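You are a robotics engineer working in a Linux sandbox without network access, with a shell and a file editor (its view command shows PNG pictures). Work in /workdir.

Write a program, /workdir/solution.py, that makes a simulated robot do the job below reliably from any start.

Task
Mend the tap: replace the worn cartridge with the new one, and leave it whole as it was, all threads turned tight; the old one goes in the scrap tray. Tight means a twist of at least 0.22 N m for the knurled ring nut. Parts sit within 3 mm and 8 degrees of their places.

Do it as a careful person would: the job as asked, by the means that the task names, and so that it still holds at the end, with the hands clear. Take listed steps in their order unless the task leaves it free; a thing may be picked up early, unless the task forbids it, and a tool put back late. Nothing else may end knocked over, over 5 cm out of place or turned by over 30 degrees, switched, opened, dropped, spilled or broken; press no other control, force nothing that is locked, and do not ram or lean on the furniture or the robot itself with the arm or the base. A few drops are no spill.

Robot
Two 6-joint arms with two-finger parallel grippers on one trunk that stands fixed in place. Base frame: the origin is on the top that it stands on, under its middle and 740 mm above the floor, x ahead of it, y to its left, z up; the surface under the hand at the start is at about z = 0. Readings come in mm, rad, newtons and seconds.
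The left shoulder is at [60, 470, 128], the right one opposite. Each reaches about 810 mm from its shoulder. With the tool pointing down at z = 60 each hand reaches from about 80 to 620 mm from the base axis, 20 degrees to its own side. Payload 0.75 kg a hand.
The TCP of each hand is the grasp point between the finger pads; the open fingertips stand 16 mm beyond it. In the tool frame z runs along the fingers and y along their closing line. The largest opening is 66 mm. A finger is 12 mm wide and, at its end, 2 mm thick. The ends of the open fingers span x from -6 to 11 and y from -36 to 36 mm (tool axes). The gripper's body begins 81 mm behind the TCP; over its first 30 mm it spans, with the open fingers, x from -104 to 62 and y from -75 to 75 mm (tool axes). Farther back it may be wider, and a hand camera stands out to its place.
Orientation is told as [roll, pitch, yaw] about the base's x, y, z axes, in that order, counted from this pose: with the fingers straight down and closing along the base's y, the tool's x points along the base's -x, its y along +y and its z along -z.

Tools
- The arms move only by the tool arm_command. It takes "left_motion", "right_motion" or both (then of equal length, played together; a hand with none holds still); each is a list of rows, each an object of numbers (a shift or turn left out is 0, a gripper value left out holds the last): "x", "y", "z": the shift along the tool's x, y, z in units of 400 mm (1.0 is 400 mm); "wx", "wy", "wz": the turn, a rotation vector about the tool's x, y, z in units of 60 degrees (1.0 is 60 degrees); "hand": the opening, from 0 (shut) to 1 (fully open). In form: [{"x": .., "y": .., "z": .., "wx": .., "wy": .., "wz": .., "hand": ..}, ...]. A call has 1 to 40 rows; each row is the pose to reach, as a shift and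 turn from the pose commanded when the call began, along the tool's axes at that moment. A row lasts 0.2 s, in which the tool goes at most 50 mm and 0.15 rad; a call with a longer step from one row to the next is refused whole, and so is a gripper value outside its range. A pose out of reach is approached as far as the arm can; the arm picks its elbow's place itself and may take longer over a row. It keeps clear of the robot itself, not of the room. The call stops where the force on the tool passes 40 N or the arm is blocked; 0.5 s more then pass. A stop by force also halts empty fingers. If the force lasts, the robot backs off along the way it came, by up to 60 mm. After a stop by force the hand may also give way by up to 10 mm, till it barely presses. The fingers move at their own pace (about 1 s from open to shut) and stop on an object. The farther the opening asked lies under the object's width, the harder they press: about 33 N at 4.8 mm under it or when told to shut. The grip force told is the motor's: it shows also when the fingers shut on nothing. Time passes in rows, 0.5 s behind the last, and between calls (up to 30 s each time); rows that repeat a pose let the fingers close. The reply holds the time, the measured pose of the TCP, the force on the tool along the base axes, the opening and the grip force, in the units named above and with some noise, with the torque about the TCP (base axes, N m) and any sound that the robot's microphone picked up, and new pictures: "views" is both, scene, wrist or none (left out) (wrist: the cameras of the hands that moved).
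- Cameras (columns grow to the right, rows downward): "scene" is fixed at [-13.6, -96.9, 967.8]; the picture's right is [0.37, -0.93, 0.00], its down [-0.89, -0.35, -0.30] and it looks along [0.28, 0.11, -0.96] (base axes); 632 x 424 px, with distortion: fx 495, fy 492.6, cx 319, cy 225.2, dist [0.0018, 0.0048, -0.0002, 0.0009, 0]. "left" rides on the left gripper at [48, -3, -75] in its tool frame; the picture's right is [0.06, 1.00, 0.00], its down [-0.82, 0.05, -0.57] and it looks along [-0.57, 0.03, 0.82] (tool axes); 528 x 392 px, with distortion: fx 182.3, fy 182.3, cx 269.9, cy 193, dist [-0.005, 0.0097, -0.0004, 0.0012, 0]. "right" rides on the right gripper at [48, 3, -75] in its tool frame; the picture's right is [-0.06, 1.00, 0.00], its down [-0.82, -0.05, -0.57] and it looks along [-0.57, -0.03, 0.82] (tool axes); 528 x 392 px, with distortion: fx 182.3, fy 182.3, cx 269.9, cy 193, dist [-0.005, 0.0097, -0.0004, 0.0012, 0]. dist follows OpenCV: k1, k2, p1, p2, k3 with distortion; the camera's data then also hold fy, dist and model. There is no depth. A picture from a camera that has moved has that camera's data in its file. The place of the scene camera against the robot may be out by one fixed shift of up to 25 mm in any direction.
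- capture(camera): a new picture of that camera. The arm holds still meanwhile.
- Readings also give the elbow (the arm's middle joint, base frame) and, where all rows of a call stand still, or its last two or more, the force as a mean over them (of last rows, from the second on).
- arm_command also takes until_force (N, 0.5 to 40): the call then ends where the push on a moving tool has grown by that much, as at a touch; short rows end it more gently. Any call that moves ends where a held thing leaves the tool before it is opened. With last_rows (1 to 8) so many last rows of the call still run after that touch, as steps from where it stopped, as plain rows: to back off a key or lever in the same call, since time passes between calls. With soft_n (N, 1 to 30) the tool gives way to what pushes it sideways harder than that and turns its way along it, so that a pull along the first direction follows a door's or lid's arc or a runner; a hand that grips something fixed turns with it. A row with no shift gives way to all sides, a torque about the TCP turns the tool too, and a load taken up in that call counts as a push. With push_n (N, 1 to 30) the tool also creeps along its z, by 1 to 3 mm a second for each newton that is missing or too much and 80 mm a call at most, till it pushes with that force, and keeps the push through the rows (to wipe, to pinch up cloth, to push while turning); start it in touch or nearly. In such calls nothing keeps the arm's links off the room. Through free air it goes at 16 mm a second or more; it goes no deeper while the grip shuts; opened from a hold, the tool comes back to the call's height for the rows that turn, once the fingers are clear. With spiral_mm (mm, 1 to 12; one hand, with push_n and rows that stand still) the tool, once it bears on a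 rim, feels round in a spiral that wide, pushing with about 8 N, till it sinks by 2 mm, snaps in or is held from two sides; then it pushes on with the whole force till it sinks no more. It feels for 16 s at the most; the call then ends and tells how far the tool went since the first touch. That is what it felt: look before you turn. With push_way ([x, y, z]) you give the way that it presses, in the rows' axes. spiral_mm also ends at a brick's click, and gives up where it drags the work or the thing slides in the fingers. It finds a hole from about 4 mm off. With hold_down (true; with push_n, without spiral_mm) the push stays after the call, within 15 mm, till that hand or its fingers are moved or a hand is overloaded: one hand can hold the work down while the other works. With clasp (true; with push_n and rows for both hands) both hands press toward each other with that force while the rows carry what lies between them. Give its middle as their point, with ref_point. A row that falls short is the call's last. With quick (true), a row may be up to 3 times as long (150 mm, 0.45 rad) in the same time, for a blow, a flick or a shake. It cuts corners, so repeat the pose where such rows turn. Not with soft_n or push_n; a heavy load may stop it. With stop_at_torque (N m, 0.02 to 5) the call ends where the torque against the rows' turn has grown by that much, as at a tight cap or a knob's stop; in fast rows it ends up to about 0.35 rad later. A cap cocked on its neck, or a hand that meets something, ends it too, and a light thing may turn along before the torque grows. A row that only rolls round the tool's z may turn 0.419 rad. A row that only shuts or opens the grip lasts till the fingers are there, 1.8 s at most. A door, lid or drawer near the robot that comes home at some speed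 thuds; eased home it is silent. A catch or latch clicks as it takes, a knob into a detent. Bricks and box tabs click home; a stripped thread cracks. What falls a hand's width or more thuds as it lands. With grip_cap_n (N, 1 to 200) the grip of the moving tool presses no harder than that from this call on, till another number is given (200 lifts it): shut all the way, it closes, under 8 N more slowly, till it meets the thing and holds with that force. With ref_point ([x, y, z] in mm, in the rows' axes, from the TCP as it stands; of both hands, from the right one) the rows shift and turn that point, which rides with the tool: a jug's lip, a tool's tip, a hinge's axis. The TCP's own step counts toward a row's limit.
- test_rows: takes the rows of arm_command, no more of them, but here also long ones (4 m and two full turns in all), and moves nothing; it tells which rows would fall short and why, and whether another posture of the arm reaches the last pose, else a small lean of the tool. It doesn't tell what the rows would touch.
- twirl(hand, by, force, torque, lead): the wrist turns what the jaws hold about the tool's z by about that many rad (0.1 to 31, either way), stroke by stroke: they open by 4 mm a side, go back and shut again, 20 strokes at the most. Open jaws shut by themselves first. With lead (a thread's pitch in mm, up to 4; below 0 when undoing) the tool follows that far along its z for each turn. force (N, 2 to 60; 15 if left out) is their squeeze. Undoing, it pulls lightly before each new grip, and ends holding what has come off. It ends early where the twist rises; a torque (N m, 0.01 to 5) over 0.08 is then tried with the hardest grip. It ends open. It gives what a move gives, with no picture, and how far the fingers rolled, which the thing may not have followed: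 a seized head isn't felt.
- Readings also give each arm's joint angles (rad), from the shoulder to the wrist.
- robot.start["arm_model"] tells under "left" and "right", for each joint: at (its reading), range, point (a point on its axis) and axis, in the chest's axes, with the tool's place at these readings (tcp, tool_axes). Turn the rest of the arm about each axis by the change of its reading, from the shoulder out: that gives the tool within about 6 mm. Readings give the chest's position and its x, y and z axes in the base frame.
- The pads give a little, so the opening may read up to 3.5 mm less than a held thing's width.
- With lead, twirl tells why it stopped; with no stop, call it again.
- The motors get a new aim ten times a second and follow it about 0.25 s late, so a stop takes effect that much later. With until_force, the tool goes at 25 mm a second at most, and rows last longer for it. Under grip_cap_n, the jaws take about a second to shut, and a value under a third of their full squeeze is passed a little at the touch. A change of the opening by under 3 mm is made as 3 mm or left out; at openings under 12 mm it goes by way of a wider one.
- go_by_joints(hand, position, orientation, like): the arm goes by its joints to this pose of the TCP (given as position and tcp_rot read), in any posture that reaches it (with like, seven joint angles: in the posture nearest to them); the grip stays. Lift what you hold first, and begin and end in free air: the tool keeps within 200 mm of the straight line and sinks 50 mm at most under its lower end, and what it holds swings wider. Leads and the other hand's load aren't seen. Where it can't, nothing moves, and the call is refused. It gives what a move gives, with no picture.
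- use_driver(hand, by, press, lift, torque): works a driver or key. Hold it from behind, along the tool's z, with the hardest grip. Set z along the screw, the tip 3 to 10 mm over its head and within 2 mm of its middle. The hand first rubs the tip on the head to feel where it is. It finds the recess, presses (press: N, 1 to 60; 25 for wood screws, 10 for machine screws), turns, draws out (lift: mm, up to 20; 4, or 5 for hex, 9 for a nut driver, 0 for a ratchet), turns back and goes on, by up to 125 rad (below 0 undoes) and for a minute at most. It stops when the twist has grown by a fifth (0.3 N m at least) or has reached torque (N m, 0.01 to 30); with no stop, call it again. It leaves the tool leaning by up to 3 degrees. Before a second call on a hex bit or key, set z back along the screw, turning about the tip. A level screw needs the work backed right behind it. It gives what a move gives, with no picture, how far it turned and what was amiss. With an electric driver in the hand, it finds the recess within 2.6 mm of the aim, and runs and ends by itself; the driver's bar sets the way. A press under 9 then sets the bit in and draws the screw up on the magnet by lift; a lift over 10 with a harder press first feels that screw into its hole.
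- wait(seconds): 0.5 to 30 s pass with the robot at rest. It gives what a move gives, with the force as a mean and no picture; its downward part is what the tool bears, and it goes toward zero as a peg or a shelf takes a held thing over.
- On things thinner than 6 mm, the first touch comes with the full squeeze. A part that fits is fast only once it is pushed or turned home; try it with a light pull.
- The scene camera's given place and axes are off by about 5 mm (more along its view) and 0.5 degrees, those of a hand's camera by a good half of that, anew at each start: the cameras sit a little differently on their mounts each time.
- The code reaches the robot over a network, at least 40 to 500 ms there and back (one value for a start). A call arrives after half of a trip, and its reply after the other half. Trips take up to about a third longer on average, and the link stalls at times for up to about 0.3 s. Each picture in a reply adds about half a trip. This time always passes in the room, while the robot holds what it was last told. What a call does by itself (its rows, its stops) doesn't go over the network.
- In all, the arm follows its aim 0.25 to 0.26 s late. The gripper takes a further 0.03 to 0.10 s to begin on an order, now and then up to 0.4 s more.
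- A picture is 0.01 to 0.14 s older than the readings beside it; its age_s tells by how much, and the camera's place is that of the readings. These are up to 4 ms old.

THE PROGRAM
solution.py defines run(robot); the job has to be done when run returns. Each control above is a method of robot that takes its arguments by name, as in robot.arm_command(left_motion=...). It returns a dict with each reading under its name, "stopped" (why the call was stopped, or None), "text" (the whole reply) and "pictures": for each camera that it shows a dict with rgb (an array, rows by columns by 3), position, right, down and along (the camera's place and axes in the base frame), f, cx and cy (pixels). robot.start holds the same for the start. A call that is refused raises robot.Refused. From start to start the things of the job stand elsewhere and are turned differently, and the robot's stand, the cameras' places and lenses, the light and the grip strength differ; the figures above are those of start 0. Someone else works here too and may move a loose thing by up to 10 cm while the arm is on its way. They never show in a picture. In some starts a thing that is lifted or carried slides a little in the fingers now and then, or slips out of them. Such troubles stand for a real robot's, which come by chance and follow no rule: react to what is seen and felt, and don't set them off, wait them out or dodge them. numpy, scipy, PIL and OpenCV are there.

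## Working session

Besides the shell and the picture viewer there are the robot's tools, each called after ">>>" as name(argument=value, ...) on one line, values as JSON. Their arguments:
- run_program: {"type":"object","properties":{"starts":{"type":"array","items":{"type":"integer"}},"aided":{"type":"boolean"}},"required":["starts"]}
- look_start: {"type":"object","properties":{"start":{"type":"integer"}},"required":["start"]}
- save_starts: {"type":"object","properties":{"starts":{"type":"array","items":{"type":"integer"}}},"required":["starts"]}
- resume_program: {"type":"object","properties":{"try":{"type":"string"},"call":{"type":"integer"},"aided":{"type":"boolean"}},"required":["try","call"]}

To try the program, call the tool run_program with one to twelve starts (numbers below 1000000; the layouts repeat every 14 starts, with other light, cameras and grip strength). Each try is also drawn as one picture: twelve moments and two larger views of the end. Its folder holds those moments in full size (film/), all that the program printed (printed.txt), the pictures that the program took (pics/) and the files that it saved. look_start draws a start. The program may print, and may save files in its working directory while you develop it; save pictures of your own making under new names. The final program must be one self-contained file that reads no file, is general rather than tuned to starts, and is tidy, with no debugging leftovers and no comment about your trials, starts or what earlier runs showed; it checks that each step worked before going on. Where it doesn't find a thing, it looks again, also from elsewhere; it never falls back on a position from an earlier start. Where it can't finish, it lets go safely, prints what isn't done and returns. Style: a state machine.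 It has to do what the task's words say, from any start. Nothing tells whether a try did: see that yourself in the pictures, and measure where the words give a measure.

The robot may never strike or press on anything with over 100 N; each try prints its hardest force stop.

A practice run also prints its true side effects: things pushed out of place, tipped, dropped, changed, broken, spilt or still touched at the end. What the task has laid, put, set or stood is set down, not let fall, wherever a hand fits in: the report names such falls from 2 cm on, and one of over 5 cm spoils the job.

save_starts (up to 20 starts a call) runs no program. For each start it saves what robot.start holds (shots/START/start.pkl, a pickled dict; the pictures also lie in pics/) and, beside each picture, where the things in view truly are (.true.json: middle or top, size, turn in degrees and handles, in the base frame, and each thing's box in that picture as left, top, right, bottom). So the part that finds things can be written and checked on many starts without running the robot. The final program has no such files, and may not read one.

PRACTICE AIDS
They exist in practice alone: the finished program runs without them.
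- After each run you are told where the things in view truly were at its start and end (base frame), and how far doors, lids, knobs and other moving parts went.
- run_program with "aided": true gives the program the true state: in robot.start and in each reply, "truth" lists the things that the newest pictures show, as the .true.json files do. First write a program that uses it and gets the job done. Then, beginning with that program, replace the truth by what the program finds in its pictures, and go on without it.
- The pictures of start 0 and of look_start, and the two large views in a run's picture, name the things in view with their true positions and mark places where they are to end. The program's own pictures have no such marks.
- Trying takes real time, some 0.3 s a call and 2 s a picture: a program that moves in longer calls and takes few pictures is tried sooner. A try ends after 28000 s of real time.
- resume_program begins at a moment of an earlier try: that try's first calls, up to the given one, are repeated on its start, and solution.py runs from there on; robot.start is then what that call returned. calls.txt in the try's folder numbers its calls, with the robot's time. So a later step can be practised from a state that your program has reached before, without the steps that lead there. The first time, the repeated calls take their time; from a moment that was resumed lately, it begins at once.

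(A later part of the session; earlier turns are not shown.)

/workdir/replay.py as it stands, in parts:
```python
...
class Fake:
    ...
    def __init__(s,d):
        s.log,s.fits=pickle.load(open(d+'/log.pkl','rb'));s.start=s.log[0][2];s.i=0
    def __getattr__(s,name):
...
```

```bash
cd /workdir && n=$(grep -n "take_off worn" runs/047_start140/debug.txt | head -1 | cut -d: -f1); sed -n "$n,305p" runs/047_start140/debug.txt | cut -c1-230
```

```text
=====    201 s  take_off worn cartridge
108 204.8 go<travel<view_top<take_off l 18 [ 34.2  85.6 -21.7] 94  | [298.1  79.8  81.2] -7  F [ 0.4 -0.7 -5.5] Tz 0.01 gap 66.1  
109 208.8 go<travel<view_top<take_off l 17 [ 76.  -32.6 -90.8] 84  | [221.   57.8 176.7] -91 tcp@tap [ -3.3  -0.8 176. ] [-0.4  0.4] F [-0.4  0.9 -4. ] Tz 0.04 gap 66.1  
110 209.6 look<look<view_top<take_off l 1 [0. 0. 0.] 0  | [221.   57.8 177. ] -91 tcp@tap [ -3.3  -0.8 176.3] [-0.4  0.4] F [ 0.7 -0.8 -4.1] Tz 0.02 gap 66.1  
       fit_tap [] [221.9  54.1   0.5] axis [ -1.  -0. 100.] 1v yaw -89.3 share [0.99, 0.76] 174 rise 0 score 0.8 
       find_on_tap ['worn cartridge'] [221.5  54.2  77.6] axis [  0.   0. 100.] 1v yaw -91.1 share [0.62] 112 rise -0.95 score 0.24 ('TRUE', [215.0, 50.0, 109.0], 0)
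       fit_tap [] [221.9  54.2   0.2] axis [ -1.   0. 100.] 1v yaw -89.4 share [0.99, 0.79, 0.51] 288 rise 0 score 0.6 
       find_on_tap ['worn cartridge'] [221.5  54.3  77.8] axis [  0.   0. 100.] 1v yaw -91.2 share [0.62] 112 rise -0.43 score 0.25 ('TRUE', [215.0, 50.0, 109.0], 0)
111 210.9 go<take_hold<grip_top<take_off l 2 [-4.   2.5 28.4] 0  | [221.5  51.2 161.6] -91 tcp@tap [  3.    0.7 161.4] [ 0.7 -0.3] F [-0.3  0.6  2.7] Tz -0.01 gap 66.1  
112 212.2 go<take_hold<grip_top<take_off l 3 [ 3.1  1.7 39.6] -1  | [222.5  53.3 122.9] -91 tcp@tap [  0.9   1.4 122.7] [ 0.1 -0.6] F [-0.7 -0.6  2.8] Tz -0.01 gap 66.1  
113 213.0 step<settle<take_hold<grip_top<take_off l 1 [-1.4 -3.2  8.2] 0  | [221.5  53.5 114.7] -90 tcp@tap [  0.7   0.3 114.5] [ 0.  -0.6] F [ 0.3 -1.6  3.9] Tz -0.04 gap 66.1  
114 214.2 close_on<take_hold<grip_top<take_off l 1 [0. 0. 0.] 0  | [221.8  53.6 113.3] -91 tcp@tap [  0.6   0.6 113.1] [ 0.  -0.6] F [ 1.4 -2.4  7.1] Tz -0.08 gap 33.6  
=====    214 s  lift_off worn cartridge
115 216.0 step<slide_to<lift_off l 6 [ -2.2   0.7 -23.3] 0  | [221.7  53.9 116.5] -90 part@tap [-0.9  0.4 80.8] [0.8 0.3] F [  0.1   2.9 -18.8] Tz 0.01 gap 33.6  
116 217.2 step<slide_to<lift_off l 3 [ -0.5  -1.1 -10.1] 0  | [221.6  53.9 118.8] -90 part@tap [-1.   0.5 83.1] [1. 0.] F [  1.6  -2.7 -20.6] Tz 0.0 gap 33.6  
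117 218.4 step<slide_to<lift_off l 3 [  0.1   0.3 -10. ] 0  | [221.7  53.8 122.5] -90 part@tap [-1.1  0.5 86.8] [1.2 0.2] F [  3.1  -6.5 -21.6] Tz -0.04 gap 33.6  
118 219.6 step<slide_to<lift_off l 3 [ -0.5  -0.5 -11.9] 0  | [221.8  53.7 124.6] -90 part@tap [-0.9  0.5 88.9] [1.1 0.4] F [  8.4 -16.2 -18.1] Tz -0.04 gap 33.6  
119 220.8 step<slide_to<lift_off l 3 [ -0.3  -1.8 -10.8] 0  | [221.3  53.2 127. ] -90 part@tap [-0.4 -0.  91.3] [1.1 0.4] F [ 12.2 -29.9 -18.7] Tz -0.02 gap 33.6  
120 222.0 step<slide_to<lift_off l 3 [ 1.8 -0.9 -9.6] 0  | [218.4  54.9 176.4] -90 part@tap [  1.3  -1.3 140.7] [-4.6 -1.6] F [ 1.6 -3.1 -3.8] Tz 0.03 gap 33.6  
=====    222 s  deliver worn cartridge
=====    222 s  park worn cartridge
121 226.1 go<travel<park l 16 [-114.   -90.6  107.8] 0  | [126.9 -66.3  75.4] -90  F [-1.4  3.6 -3.9] Tz 0.0 gap 33.6  
122 226.9 look<look<park l 1 [0. 0. 0.] 0  | [127.2 -66.3  76.3] -90  F [-0.2  3.6 -4.4] Tz 0.03 gap 33.6  
       find_held ['worn cartridge'] [-0.2 -0.2 35. ] axis [   4.    1. -100.] 1v yaw -179.1 share [0.7] 113 rise 0 score 0.53 ('TRUE', [118.0, -68.0, 72.0], 2)
123 229.2 go<travel<set_down<park l 6 [ 4.1  6.9 41.3] 0  | [131.  -66.3  46.2] -90  F [-1.  11.6 -0.8] Tz 0.0 gap 33.6  
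124 230.8 step<shift<set_down<park l 8 [ 0.7  0.1 21.9] 0 {'until_force': 5} | [131.2 -66.3  38.3] -90  F [ 0.1 -3.3 -1.4] Tz 0.01 gap 33.6 stopped in row 5 (left hand): FORCE; the commanded pose now lies on the row's line, as far
125 231.7 step<shift<set_down<park l 7 [ 1.3  0.  20.3] 0 {'until_force': 5} | [131.3 -65.1  39.4] -90  F [ 0.9 -0.8  0.2] Tz -0.01 gap 33.6 stopped in row 2 (left hand): FORCE; the commanded pose now lies on the row's line, as fa
126 232.7 open<let_go<set_down<park l 1 [0. 0. 0.] 0  | [131.5 -65.5  41.6] -90  F [-1.3 13.7 -0.6] Tz -0.04 gap 51.6  
127 234.2 go<let_go<set_down<park l 4 [ -0.8  -3.  -64.3] 1  | [131.5 -68.   90.2] -90  F [ 0.4 -0.1 -4.6] Tz 0.03 gap 51.6  
128 235.6 open<let_go<set_down<park l 1 [0. 0. 0.] 0  | [131.2 -68.   90.9] -90  F [-0.5  1.6 -4.1] Tz 0.02 gap 65.5  
=====    236 s  choose worn cartridge
=====    236 s  fetch worn cartridge
129 239.9 go<travel<stand_aside<use<fetch l 18 [ 369.3   67.7 -145.5] 4  | [211.4 294.3 256.3] -94  F [-0.6 -0.7 -4.1] Tz 0.05 gap 65.5  
130 240.9 go<travel<stand_aside<use<fetch l 2 [ 37.2   3.2 -45.3] -4  | [218.5 334.2 300.8] -90  F [ 0.3 -0.4 -4.6] Tz 0.04 gap 65.5  
131 243.6 go<travel<fetch r 9 [-288.3   54.1  190.1] -8  | [135.5 -62.   94.6] 98  F [-1.5 -6.9 -0.1] Tz -0.03 gap 66.1  
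132 244.3 look<look<fetch r 1 [0. 0. 0.] 0  | [135.5 -61.3  94.1] 98  F [-0.6 -7.7  0.2] Tz -0.05 gap 66.1  
       find_again ['worn cartridge'] [131.5 -59.9   2.4] axis [  0.  -4. 100.] 1v yaw -89.2 share [0.62] 141 rise 0 score 0.62 ('TRUE', [123.0, -65.0, 31.0], 0)
133 246.9 go<travel<fetch r 7 [ -1.6   2.7 -16.2] 39  | [132.2 -58.3 100.5] 59  F [ 1.1  2.8 -3.9] Tz -0.03 gap 66.1  
134 247.7 look<look<fetch r 1 [0. 0. 0.] 0  | [132.2 -58.1 100.7] 59  F [ 1.   3.4 -4.2] Tz -0.02 gap 66.1  
       find_again ['worn cartridge'] [130.7 -61.4   3.5] axis [ -1.  -1. 100.] 1v yaw -89.3 share [0.69] 143 rise 0 score 0.62 ('TRUE', [123.0, -65.0, 31.0], 0)
135 249.1 go<take_hold<fetch r 2 [ 4.6 -1.6 27.1] 0  | [131.8 -60.9  86.4] 59  F [0.8 1.5 3.5] Tz -0.03 gap 66.1  
136 250.3 go<take_hold<fetch r 3 [-2.4  1.5 38.5] 0  | [133.1 -59.9  47.9] 59  F [1.  1.4 3.6] Tz 0.01 gap 66.1  
137 251.1 step<settle<take_hold<fetch r 1 [0.9 3.1 7.3] 0  | [132.7 -60.2  40.7] 59  F [0.1 0.7 3.2] Tz 0.04 gap 66.1  
138 252.3 close_on<take_hold<fetch r 1 [0. 0. 0.] 0  | [132.5 -60.5  40. ] 59  F [1.4 3.8 9.4] Tz -0.05 gap 33.3  
139 253.5 go<fetch r 3 [ -3.9  -2.  -32.2] 0  | [133.5 -60.8  58.1] 59  F [ 0.1  0.4 -6.5] Tz 0.04 gap 33.3  
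140 254.3 look<look<fetch r 1 [0. 0. 0.] 0  | [133.5 -60.7  58.5] 59  F [ 0.6  1.7 -6.3] Tz 0.0 gap 33.3  
       find_held ['worn cartridge'] [2.3 0.5 6.1] axis [-12.  -2.  99.] 1v yaw -148.1 share [0.49] 57 rise 0 score 0.54 ('TRUE', [125.0, -65.0, 50.0], 0)
=====    254 s  deliver worn cartridge
=====    254 s  scrap worn cartridge
141 259.8 go<travel<scrap r 16 [ 135.5 -167.8  -40.9] 0  | [ 225.3 -252.3  114.1] 59  F [ 1.3  0.9 -5. ] Tz -0.01 gap 33.3  
142 260.6 look<look<scrap r 1 [0. 0. 0.] 0  | [ 225.4 -252.2  114.8] 59  F [ 0.5  1.  -4.7] Tz 0.02 gap 33.3  
       find_held ['worn cartridge'] [1.7 0.6 7.9] axis [ -7.  -3. 100.] 1v yaw -148.5 share [0.72] 58 rise 0 score 0.73 ('TRUE', [214.0, -258.0, 104.0], 6)
143 263.4 go<travel<set_down<scrap r 6 [-1.3  1.7 30.3] 0  | [ 223.7 -253.3   86.2] 59  F [-0.4  1.3 -4. ] Tz 0.03 gap 33.3  
144 264.5 step<settle<set_down<scrap r 2 [ 0.8  0.2 12.3] 0  | [ 223.4 -253.7   80. ] 60  F [-0.8  0.9  2.7] Tz 0.05 gap 33.3  
145 266.3 step<shift<set_down<scrap r 6 [-2.   0.4 17.8] 0 {'until_force': 5} | [ 223.5 -254.3   62.4] 60  F [1.3 0.2 3.3] Tz -0.03 gap 33.3  
146 267.7 step<shift<set_down<scrap r 4 [-1.2  0.2 10.3] 0 {'until_force': 5} | [ 222.5 -254.    52. ] 60  F [0.5 0.5 1.1] Tz 0.01 gap 33.3  
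147 269.2 step<shift<set_down<scrap r 4 [-1.1  0.1 10.2] 0 {'until_force': 5} | [ 222.6 -253.8   46.6] 60  F [-1.2 -0.2 -1.6] Tz 0.03 gap 33.3 stopped in row 4 (right hand): FORCE; the commanded pose now lies on the row's line, as
148 270.2 open<let_go<set_down<scrap r 1 [0. 0. 0.] 0  | [ 222.6 -254.1   46.7] 60  F [ 0.1  1.3 -1.7] Tz 0.06 gap 51.3  
149 271.4 go<let_go<set_down<scrap r 3 [ -0.1  -3.  -28.1] 0  | [ 223.9 -255.2   68.6] 60  F [-0.4  1.3 -5.1] Tz -0.01 gap 51.3  
150 272.4 open<let_go<set_down<scrap r 1 [0. 0. 0.] 0  | [ 224.8 -255.1   70.3] 60  F [ 1.   2.1 -4.2] Tz -0.05 gap 66.1  
=====    272 s  choose worn cartridge
=====    272 s  fetch worn cartridge
151 275.9 go<travel<fetch r 5 [-10.5   3.9 -42.9] -5  | [ 228.5 -239.   112.5] 65  F [-3.1 -5.1 -2.5] Tz -0.03 gap 66.1  
152 276.8 look<look<fetch r 1 [0. 0. 0.] 0  | [ 228.8 -238.7  112.5] 65  F [-4.  -5.2 -2. ] Tz -0.05 gap 66.1  
       find_again ['worn cartridge'] [ 220.  -258.2   56.7] axis [  -1.   -1. -100.] 1v yaw 28.3 share [0.61] 36 rise 0 score 0.38 ('TRUE', [209.0, -261.0, 35.0], 0)
153 281.9 go<travel<fetch r 7 [26.5  2.  14.4] -18  | [ 220.3 -263.8  112.2] 84  F [3.6 4.6 1.4] Tz 0.05 gap 66.1  
154 282.8 look<look<fetch r 1 [0. 0. 0.] 0  | [ 219.6 -263.9  111.3] 84  F [3.8 4.7 1.1] Tz 0.01 gap 66.1  
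       find_again ['worn cartridge'] [ 219.3 -258.8   45.1] axis [   0.    1. -100.] 1v yaw 11.0 share [0.76] 78 rise 0 score 0.41 ('TRUE', [209.0, -261.0, 35.0], 0)
155 287.4 go<travel<fetch r 4 [-16.   -4.   13.7] -5  | [ 221.2 -249.2   95.2] 89  F [-2.7 -5.3 -1.7] Tz -0.03 gap 66.1  
156 288.3 look<look<fetch r 1 [0. 0. 0.] 0  | [ 221.5 -249.1   95.2] 89  F [-2.8 -4.7 -1. ] Tz 0.0 gap 66.1  
       find_again ['worn cartridge'] [ 219.8 -256.8   40.3] axis [   1.    7. -100.] 1v yaw 10.9 share [0.94] 48 rise 0 score 0.71 ('TRUE', [209.0, -261.0, 35.0], 0)
157 290.8 go<take_hold<fetch r 4 [ 0.6  3.3 31.5] 10  | [ 221.3 -253.4   65.1] 79  F [4.  5.7 0.3] Tz 0.01 gap 66.1  
158 292.0 go<take_hold<fetch r 3 [-0.2  1.8 32.2] -1  | [ 219.3 -255.    37.9] 80  F [1.  0.6 3.7] Tz -0.08 gap 66.1  
159 292.9 step<settle<take_hold<fetch r 1 [-2.3 -0.9  6.5] 0  | [ 220.  -253.    31.7] 80  F [ 0.7 -0.4  3.9] Tz -0.03 gap 66.1  
160 294.2 close_on<take_hold<fetch r 1 [0. 0. 0.] 0  | [ 219.3 -253.2   30. ] 80  F [-1.3 -1.4  3.3] Tz 0.04 gap 33.3  
161 295.4 go<fetch r 3 [ -2.6  -3.9 -29.1] 0  | [ 220.8 -250.8   52.8] 80  F [ 0.   0.4 -6.7] Tz -0.01 gap 33.3  
162 296.3 look<look<fetch r 1 [0. 0. 0.] 0  | [ 220.8 -251.    53.5] 80  F [-0.4  1.2 -6. ] Tz -0.04 gap 33.3  
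       find_held ['worn cartridge'] [  3.7   0.3 -11.7] axis [ -8.  -2. 100.] 1v yaw -110.6 share [0.59] 39 rise 0 score 0.55 ('TRUE', [210.0, -258.0, 58.0], 1)
=====    296 s  deliver worn cartridge
=====    296 s  scrap worn cartridge
163 298.5 go<travel<scrap r 6 [  4.4  -3.5 -42.4] 0  | [ 223.1 -254.    93.3] 80  F [ 0.4 -0.1 -5.4] Tz -0.01 gap 33.3  
164 299.3 look<look<scrap r 1 [0. 0. 0.] 0  | [ 223.2 -253.9   93.7] 80  F [ 0.3  1.4 -5.9] Tz -0.05 gap 33.3  
       find_held ['worn cartridge'] [ 2.3 -0.1 -7.4] axis [ -1.  -1. 100.] 1v yaw -111.2 share [0.67] 43 rise 0 score 0.61 ('TRUE', [212.0, -261.0, 98.0], 4)
165 302.1 go<travel<set_down<scrap r 6 [-2.6  2.3 24.6] 0  | [ 222.6 -252.4   70.9] 80  F [ 0.1  1.9 -4.6] Tz 0.03 gap 33.3  
166 303.1 step<settle<set_down<scrap r 2 [ 1.7  1.7 11.9] 0  | [ 222.2 -252.9   66.1] 80  F [0.  0.4 3.1] Tz -0.04 gap 33.3  
167 305.2 step<shift<set_down<scrap r 7 [-1.3  0.1 18.4] 0 {'until_force': 5} | [ 222.  -253.5   46.4] 80  F [0.2 1.  3.3] Tz 0.01 gap 33.3  
168 306.6 step<shift<set_down<scrap r 4 [-0.3  0.3 11. ] 0 {'until_force': 5} | [ 221.7 -254.3   36.2] 80  F [1.3 0.3 3.5] Tz 0.02 gap 33.3  
169 308.1 step<shift<set_down<scrap r 4 [-0.3  0.3 10.1] 0 {'until_force': 5} | [ 221.6 -254.2   30.4] 80  F [-1.4 -0.5  1.1] Tz -0.02 gap 33.3 stopped in row 4 (right hand): FORCE; the commanded pose now lies on the row's line, a
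170 309.1 open<let_go<set_down<scrap r 1 [0. 0. 0.] 0  | [ 221.7 -254.9   30.3] 80  F [ 0.8  2.4 -0.7] Tz 0.03 gap 51.3  
171 310.3 go<let_go<set_down<scrap r 3 [  1.5  -3.1 -42.2] 0  | [ 222.5 -255.4   68.4] 80  F [-0.4  0.9 -4.8] Tz -0.06 gap 51.3  
172 311.3 open<let_go<set_down<scrap r 1 [0. 0. 0.] 0  | [ 223.7 -256.2   69. ] 80  F [ 0.6 -0.8 -4.6] Tz -0.03 gap 66.1  
=====    311 s  choose worn cartridge
=====    311 s  fetch worn cartridge
173 315.0 go<travel<fetch r 6 [ 11.6   5.5 -42.1] -7  | [ 220.3 -259.9  116.9] 87  F [4.2 5.5 0.6] Tz 0.03 gap 66.1  
174 315.8 look<look<fetch r 1 [0. 0. 0.] 0  | [ 220.2 -259.9  116.8] 87  F [4.3 5.2 1.1] Tz -0.01 gap 66.1  
       find_again ['worn cartridge'] [ 221.  -256.7   63.5] axis [  -2.   -1. -100.] 1v yaw 10.9 share [0.6] 78 rise 0 score 0.39 ('TRUE', [209.0, -262.0, 35.0], 0)
175 321.3 go<travel<fetch r 8 [ 0.2 -7.5  2. ] -38  | [ 227.7 -262.9  113.9] 124  F [-4.4 -4.  -2.7] Tz -0.06 gap 66.1  
176 322.1 look<look<fetch r 1 [0. 0. 0.] 0  | [ 227.7 -262.6  113.6] 124  F [-4.7 -3.  -1.9] Tz 0.03 gap 66.1  
       find_again ['worn cartridge'] [ 219.4 -255.8   59. ] axis [  -3.   -1. -100.] 1v yaw 10.1 share [0.52] 79 rise 0 score 0.36 ('TRUE', [209.0, -262.0, 35.0], 0)
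177 327.0 go<travel<fetch r 6 [-15.2  -5.7   1.7] 18  | [ 219.  -246.9  111.4] 108  F [-2.6 -4.9 -3. ] Tz 0.01 gap 66.1  
178 327.8 look<look<fetch r 1 [0. 0. 0.] 0  | [ 219.2 -246.6  111.4] 108  F [-2.8 -4.3 -0.7] Tz 0.03 gap 66.1  
       find_again ['worn cartridge'] [ 220.9 -259.8   49.6] axis [  -3.    1. -100.] 1v yaw -2.1 share [0.67] 69 rise 0 score 0.49 ('TRUE', [209.0, -262.0, 35.0], 0)
179 330.4 go<take_hold<fetch r 3 [ 1.9  2.8 42.8] 2  | [ 219.6 -254.1   73.1] 106  F [-0.3  0.6  2.5] Tz 0.04 gap 66.1  
180 331.6 go<take_hold<fetch r 3 [-1.1 -2.3 25.7] 0  | [ 221.6 -256.2   47.4] 106  F [0.2 1.9 3.4] Tz -0.01 gap 66.1  
181 332.4 step<settle<take_hold<fetch r 1 [-2.8  2.3  7. ] 0  | [ 218.1 -256.    40.4] 105  F [0.6 0.3 3.9] Tz -0.02 gap 66.1  
182 333.2 step<settle<take_hold<fetch r 1 [-0.6 -3.9 -2. ] 0  | [ 218.6 -255.9   37.9] 105  F [-2.7 -4.8 -0.3] Tz -0.04 gap 66.1  
183 334.0 step<settle<take_hold<fetch r 1 [ 1.  -1.6 -5.5] 0  | [ 220.5 -256.8   39.4] 106  F [-0.8  0.6 -5.5] Tz 0.04 gap 66.1  
184 335.2 close_on<take_hold<fetch r 1 [0. 0. 0.] 0  | [ 221.6 -257.    41.3] 106  F [-0.6 -1.2 -0.2] Tz 0.06 gap 33.3  
185 336.4 go<fetch r 3 [  0.6   0.7 -20.2] 0  | [ 221.4 -255.    59.2] 106  F [-0.3  0.1 -5.4] Tz 0.03 gap 33.3  
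186 337.2 look<look<fetch r 1 [0. 0. 0.] 0  | [ 221.4 -255.    59.6] 106  F [-0.3  0.3 -6.4] Tz 0.04 gap 33.3  
       find_held ['worn cartridge'] [0.7 0.2 3.9] axis [-17.  -3.  98.] 1v yaw -71.1 share [0.72] 58 rise 0 score 0.67 ('TRUE', [210.0, -260.0, 54.0], 0)
=====    337 s  deliver worn cartridge
=====    337 s  scrap worn cartridge
187 339.4 go<travel<scrap r 6 [  8.    1.2 -51.4] 0  | [ 220.6 -253.5  110.1] 106  F [ 0.9  0.8 -5.8] Tz 0.01 gap 33.3  
188 340.2 look<look<scrap r 1 [0. 0. 0.] 0  | [ 220.4 -253.5  110.9] 106  F [ 0.3  0.5 -5.3] Tz 0.0 gap 33.3  
       find_held ['worn cartridge'] [1.1 0.1 3. ] axis [-14.  -4.  99.] 1v yaw -69.1 share [0.75] 56 rise 0 score 0.61 ('TRUE', [210.0, -259.0, 105.0], 4)
189 343.3 go<travel<set_down<scrap r 7 [-4.  -6.4 32.7] 0  | [ 226.8 -254.6   79.6] 107  F [-2.6 -3.2 -3.2] Tz 0.06 gap 33.3  
190 345.7 step<shift<set_down<scrap r 9 [-2.4  0.6 26. ] 0 {'until_force': 5} | [ 227.2 -254.7   60.3] 106  F [0.5 1.7 3.7] Tz -0.01 gap 33.3  
191 347.1 step<shift<set_down<scrap r 4 [-1.9 -0.6  9. ] 0 {'until_force': 5} | [ 228.3 -255.6   50.6] 106  F [1.  0.9 3. ] Tz -0.07 gap 33.3  
192 348.5 step<shift<set_down<scrap r 4 [-1.1 -1.2  9.5] 0 {'until_force': 5} | [ 228.2 -256.1   42.2] 106  F [-0.9  1.   3.2] Tz -0.06 gap 33.3  
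193 349.5 step<shift<set_down<scrap r 4 [-1.6 -0.6  8.9] 0 {'until_force': 5} | [ 227.6 -257.1   41.7] 106  F [-1.2 -2.9  0.2] Tz 0.07 gap 33.3 stopped in row 2 (right hand): FORCE; the commanded pose now lies on the row's line, a
194 350.5 open<let_go<set_down<scrap r 1 [0. 0. 0.] 0  | [ 227.9 -257.2   41.7] 106  F [-0.2  0.1 -0.6] Tz -0.03 gap 51.3  
195 351.7 go<let_go<set_down<scrap r 3 [  0.8  -0.9 -34.4] 0  | [ 227.7 -253.4   71.2] 107  F [ 0.7 -0.1 -6.2] Tz 0.06 gap 51.3  
196 352.8 open<let_go<set_down<scrap r 1 [0. 0. 0.] 0  | [ 228.3 -252.2   72. ] 107  F [ 0.5 -0.1 -4.8] Tz 0.04 gap 66.1  
=====    353 s  choose worn cartridge
=====    353 s  fetch worn cartridge
197 356.9 go<travel<fetch r 8 [ 20.4  11.7 -34.1] 15  | [ 227.3 -265.   116.2] 91  F [3.6 5.2 0.6] Tz 0.0 gap 66.1  
198 357.7 look<look<fetch r 1 [0. 0. 0.] 0  | [ 227.  -265.3  115.7] 91  F [3.4 4.5 0.5] Tz 0.05 gap 66.1  
       find_again ['worn cartridge'] [ 227.4 -257.6   62.7] axis [  -1.   -2. -100.] 1v yaw -5.1 share [0.53] 79 rise 0 score 0.38 ('TRUE', [217.0, -264.0, 35.0], 0)
199 360.4 go<take_hold<fetch r 4 [-13.9  -6.3  29.6] -3  | [ 228.9 -251.5   85. ] 94  F [-3.9 -4.5 -0.8] Tz 0.02 gap 66.1  
200 361.6 go<take_hold<fetch r 3 [ 1.2  2.9 28.7] 0  | [ 228.1 -254.5   60.7] 94  F [0.5 1.3 3.5] Tz 0.02 gap 66.1  
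201 362.4 step<settle<take_hold<fetch r 1 [-2.2  1.7  7.2] 0  | [ 226.6 -254.8   52.8] 94  F [1.4 0.8 2.8] Tz 0.01 gap 66.1  
202 364.1 close_on<take_hold<fetch r 1 [0. 0. 0.] 0  | [ 226.4 -255.1   51.7] 94  F [-0.4  0.1  5.5] Tz -0.07 gap 33.3  
203 365.3 go<fetch r 3 [ -0.4  -3.  -29.1] 0  | [ 227.  -252.3   73.7] 94  F [ 0.3  0.2 -6.2] Tz 0.04 gap 33.1  
204 366.1 look<look<fetch r 1 [0. 0. 0.] 0  | [ 227.1 -252.2   73.9] 94  F [ 0.7  0.9 -5.9] Tz 0.03 gap 33.1  
       find_held ['worn cartridge'] [5.1 0.2 4.8] axis [-13.  -2.  99.] 1v yaw -79.6 share [0.61] 62 rise 0 score 0.5 ('TRUE', [217.0, -261.0, 57.0], 1)
=====    366 s  deliver worn cartridge
=====    366 s  scrap worn cartridge
205 368.4 go<travel<scrap r 6 [  3.2   2.2 -37.4] 0  | [ 224.9 -248.9  111.1] 94  F [ 1.4  0.1 -5.5] Tz 0.03 gap 33.1  
206 369.2 look<look<scrap r 1 [0. 0. 0.] 0  | [ 225.1 -248.4  111.9] 94  F [ 0.2  0.3 -5.2] Tz 0.0 gap 33.1  
       find_held ['worn cartridge'] [ 2.1 -0.1 14.5] axis [-10.  -1.  99.] 1v yaw -78.9 share [0.8] 66 rise 0 score 0.73 ('TRUE', [215.0, -258.0, 95.0], 1)
207 372.4 go<travel<set_down<scrap r 6 [ 1.5  2.7 21.2] 0  | [ 222.2 -251.8   91.9] 94  F [ 0.  -0.2 -0.3] Tz -0.01 gap 0.0 stopped in row 6 (right hand): the held thing left the tool; the commanded pose is now the measured one st
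===== Setback: the worn cartridge slipped in the fingers
=====    372 s  recover worn cartridge
208 373.7 go<recover r 3 [  1.3  -0.9 -34.8] 0  | [ 221.3 -248.8  121.3] 94  F [ 0.3  0.5 -3.9] Tz -0.01 gap 0.0  
209 375.3 open<recover r 1 [0. 0. 0.] 0  | [ 221.7 -248.2  122.6] 94  F [ 1.5  2.  -4.6] Tz 0.01 gap 66.1  
=====    375 s  choose worn cartridge
=====    375 s  search worn cartridge
210 377.2 go<travel<stand_aside<leads<search r 6 [ 107.5   20.5 -160.3] 5  | [ 219.9 -330.8  298.2] 90  F [ 0.3  1.  -4.7] Tz -0.02 gap 66.1  
211 capture {'camera': 'scene'} scene_view<leads<search
```

```bash
cd /workdir && cat replay.py harvest.py; ls data | head -20; ls runs/*/log.pkl | wc -l; ls runs/*/log.pkl | sed 's/runs\///; s/\/log.pkl//' | tr '\n' ' '; nproc; free -g | head -2; df -h /workdir | tail -1
```

```text
import pickle,sys,glob,os
import numpy as np
class End(BaseException): pass
class Fake:
    class Refused(Exception): pass
    def __init__(s,d):
        s.log,s.fits=pickle.load(open(d+'/log.pkl','rb'));s.start=s.log[0][2];s.i=0
    def __getattr__(s,name):
        def f(**k):
            s.i+=1
            if s.i>=len(s.log): raise End()
            n,k0,rep=s.log[s.i]
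            if n!=name: raise End()
            if isinstance(rep,str): raise s.Refused(rep)
            return rep
        return f
def load(d,src=None):
    "replays run d through its own program (or src); returns globals, job"
    G={'__name__':'x'};code=open(src or d+'/solution.py').read().split('# ==== dev tail')[0];exec(compile(code,'sol','exec'),G)
    r=Fake(d);job=G['Job'](r)
    try: job.run()
    except End: print('replay ended at call',r.i)
    except Exception as e:
        import traceback;traceback.print_exc();G['tb']=sys.exc_info()[2]
    return G,job,r
def frames(G):
    tb=G['tb'];out=[]
    while tb: out.append(tb.tb_frame.f_locals);tb=tb.tb_next
    return out
"harvest.py RUN..: replays runs, keeps the arguments of the finders with the truth -> data/RUN.pkl"
import sys,os,pickle,io,contextlib
from replay import *
os.makedirs('/workdir/data',exist_ok=True)
for run in sys.argv[1:]:
    d='/workdir/runs/'+run;code=open(d+'/solution.py').read();G={'__name__':'x'}
    os.chdir('/tmp');exec(compile(code,'sol','exec'),G);r=Fake(d);out=[]
    def wrap(name):
        old=G[name]
        def f(view,*a,**k):
            res=old(view,*a,**k);b=G['_JOB'][0].bench
            key=lambda s: getattr(s,'name',None) or next(k for k,v in G.items() if v is s)
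            pics=G['_JOB'][0].link.readings['pictures'];pic=[p for p in pics.values() if np.array_equal(np.asarray(p['rgb'],np.float32),view.picture.rgb)]
            if pic: out.append(dict(fn=name,call=G['_N'][0],run=run,pic=pic[0],place=view.place,tool=view.tool,gap=view.gap,screens=[(key(s),f) for s,f in view.screens],
                part=a[0].name,args=a[1:],pose=res and res.pose,share=res and res.share(),truth={k:dict(v) for k,v in G['_TRUTH'].items()},tap=b.tap,fixtures=list(b.fixtures),stack=[p.name for p in b.stack],who=sys._getframe(1).f_code.co_name))
            return res
        G[name]=f
    for n in('find_part','find_on_tap','find_held'): wrap(n)
    G['open']=lambda *a,**k: open(*a,**k) if 'snaps' in a[0] else io.BytesIO()
    with contextlib.redirect_stdout(io.StringIO()):
        try: G['run'](r)
        except End: pass
    pickle.dump(out,open(f'/workdir/data/{run}.pkl','wb'));print(run,len(out),r.i,len(r.log))
020_start0.pkl
020_start4.pkl
023_start3.pkl
023_start5.pkl
023_start6.pkl
024_start6.pkl
025_start1.pkl
025_start10.pkl
025_start2.pkl
025_start5.pkl
025_start7.pkl
025_start8.pkl
026_start6.pkl
028_start107.pkl
lever_calls.pk
71
003_start0 005_start0 006_start0 007_start0 008_start0 014_start0 015_start0 016_start0 018_start1 018_start2 018_start3 018_start5 018_start6 020_start0 020_start4 022_start0 023_start1 023_start2 023_start3 023_start5 023_start6 023_start7 024_start6 025_start1 025_start10 025_start2 025_start5 025_start7 025_start8 026_start6 028_start107 029_start3 029_start4 030_start3 030_start4 031_start112 031_start113 031_start114 031_start115 031_start116 031_start117 033_start0 033_start1 033_start5 033_start6 034_start6 035_start0 036_start1 037_start5 038_start4 039_start5 040_start5 041_start0 041_start1 041_start5 041_start6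 042_start0 043_start0 044_start0 047_start107 047_start121 047_start123 047_start126 047_start128 047_start133 047_start134 047_start135 047_start138 047_start139 047_start140 047_start141 2
               total        used        free      shared  buff/cache   available
Mem:               3           0           3           0           0           3
/dev/vda        252G  8.1G   74G  10% /
```

```bash
cd /workdir && sed -n 95,220p src/b_edges.py
```

```text
        self.edges = self.edges_of(self.frame_of(x))
        pixels, self.normals = self.edges.seen(self.picture, self.frame_of(x))
        offset, strength = find_edges(self.picture, pixels, self.normals, self.edges.change, reach)
        self.targets, self.trust = pixels + self.normals * offset[:, None], np.clip(strength / faint - 1, 0, 1)

    def misses(self, x):
        return ((self.picture.project(carry(self.frame_of(x), self.edges.points)) - self.targets) * self.normals).sum(1)

    def conclude(self, x):
        self.frame, self.good = self.frame_of(x), (self.trust > 0.3) & (np.abs(self.misses(x)) < 0.9)
        del self.frame_of, self.edges_of

    def share(self, *labels):
        chosen = np.isin(self.edges.label, labels) if labels else np.ones(len(self.good), bool)
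        return float(self.good[chosen].mean()) if chosen.sum() >= 8 else 0.0

    def count(self, *labels):
        return int((self.good & np.isin(self.edges.label, labels)).sum())

    def support(self):
        """How well the picture bears the fit out, 0 to 1.  Only edges that run the right way count, points that
        fall together count as one, and edges that are all parallel count for little."""
        grain = sample(self.picture.grain, self.targets).reshape(-1, 2, 2)
        across = np.einsum("ni,nij,nj->n", self.normals, grain, self.normals) / (np.einsum("nii->n", grain) + 1e-6)
        _, cell, counts = np.unique(self.targets // 2.5, axis=0, return_inverse=True, return_counts=True)
        weights = self.good * np.clip((across - 0.7) / 0.2, 0, 1) / counts[cell.ravel()]
        least, most = np.linalg.eigvalsh(self.normals.T * weights @ self.normals)
        return float(weights.sum() / max(len(counts), 40) * min(1, 4 * least / (most + 1e-6)))


def fit_edges(fits, spread, reaches, x=None):
    """Finds the parameters at which the edges of some fits lie on their pictures' edges.  spread tells how far
    from zero each parameter is expected to be."""
    spread = np.asarray(spread, float)
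    x = np.zeros(len(spread)) if x is None else np.array(x, float)

    def misses(y):
        return np.concatenate([fit.misses(y) for fit in fits])

    for reach in reaches:
        for fit in fits:
            fit.match(x, reach)
        trust = np.concatenate([fit.trust for fit in fits])
        for width in (reach, reach / 2, reach / 3):
            miss = misses(x)
            slope = np.array([misses(x + 1e-3 * step) - miss for step in np.diag(spread)]).T / 1e-3
            weight = trust / (1 + (miss / width) ** 2) ** 2 / 0.7 ** 2
            curvature = slope.T * weight @ slope + np.eye(len(x))
            x -= spread * np.linalg.solve(curvature, slope.T @ (weight * miss) + x / spread)
    for fit in fits:
        fit.conclude(x)


def merits(picture, edges, frames, half=1.5, enough=25.0):
    """How well the edges match the picture at each of many poses."""
    frames = np.asarray(frames)
    axes = frames[:, :3, :3].transpose(0, 2, 1)
    points = edges.points @ axes + frames[:, None, :3, 3]
    pixels = picture.project(points)
    ahead = picture.project(points + 0.1 * edges.tangents @ axes) - pixels
    ahead /= np.linalg.norm(ahead, axis=-1, keepdims=True) + 1e-9
    normals = np.stack([ahead[..., 1], -ahead[..., 0]], -1)
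    values = contrast(picture, pixels, normals, edges.change[None], half)
    return (np.tanh(values / enough) * picture.holds(pixels)).mean(1)


def grid(*axes):
    return np.stack(np.meshgrid(*axes, indexing="ij"), -1).reshape(-1, len(axes))


def steps(limit, size):
    return np.arange(-round(limit / size), round(limit / size) + 1) * size


def shifted(frame, shifts):
    """Many copies of a pose, shifted along the outer axes."""
    frames = np.repeat(frame[None], len(shifts), 0)
    frames[:, :3, 3] += shifts
    return frames


# ---------------------------------------------------------------- the fingers

OPEN = 66.0
# Corners of a finger's outline in the tool frame; y counts outwards from the gripping face.
FINGER = np.array([[22.9, 13.6, -39.7], [8.9, 0.0, 15.1], [-1.4, 0.0, 15.2], [-13.3, 0.0, -56.3]])


def finger_corners(gap, side):
    return (FINGER + [0, gap / 2, 0]) * [1, side, 1]


def finger_edges(gap):
    edges = None
    for side in (-1, 1):
        outer, tip_near, tip_far, root = finger_corners(gap, side)
        change = -side * np.array(BRIGHTER)
        for piece in (line(outer, tip_near, 20, change, span=(0.2, 0.95)),
                      line(tip_near, tip_far, 5, change, span=(0.25, 0.75)),
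                      line(tip_far, root, 30, change, span=(0.03, 0.8))):
            edges = piece if edges is None else edges + piece
    return edges


def fit_mount(picture, stated, gap):
    """The camera's true pose on the hand, from the outline of the open fingers; None if it isn't seen."""
    edges = finger_edges(gap)
    shifts = grid(steps(9, 1.5), steps(9, 1.5), steps(14, 2))
    frames = shifted(inverse(stated), -shifts @ stated[:3, :3])
    start = shifts[merits(picture, edges, frames, 3.0).argmax()]
    fit = Fit(picture, lambda x: inverse(moved(stated, x)), lambda frame: edges)
    fit_edges([fit], [3, 3, 5] + [0.4 * DEG] * 3, (6, 4, 2.5, 1.5), np.r_[start, 0, 0, 0])
    return inverse(fit.frame) if fit.share() > 0.75 else None


def behind_fingers(picture, mount, gap, pixels, margin=3):
    """Which pixels the fingers cover, or lie too close to them."""
    out = np.zeros(len(pixels), bool)
    for side in (-1, 1):
        corners = picture.project(carry(inverse(mount), finger_corners(gap, side)))
        inside = np.ones(len(pixels), bool)
        for a, b in zip(corners, corners[1:]):
            normal = np.array([b[1] - a[1], a[0] - b[0]]) / norm(b - a)
            inside &= -side * (pixels - a) @ normal < margin
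        out |= inside
    return out
```

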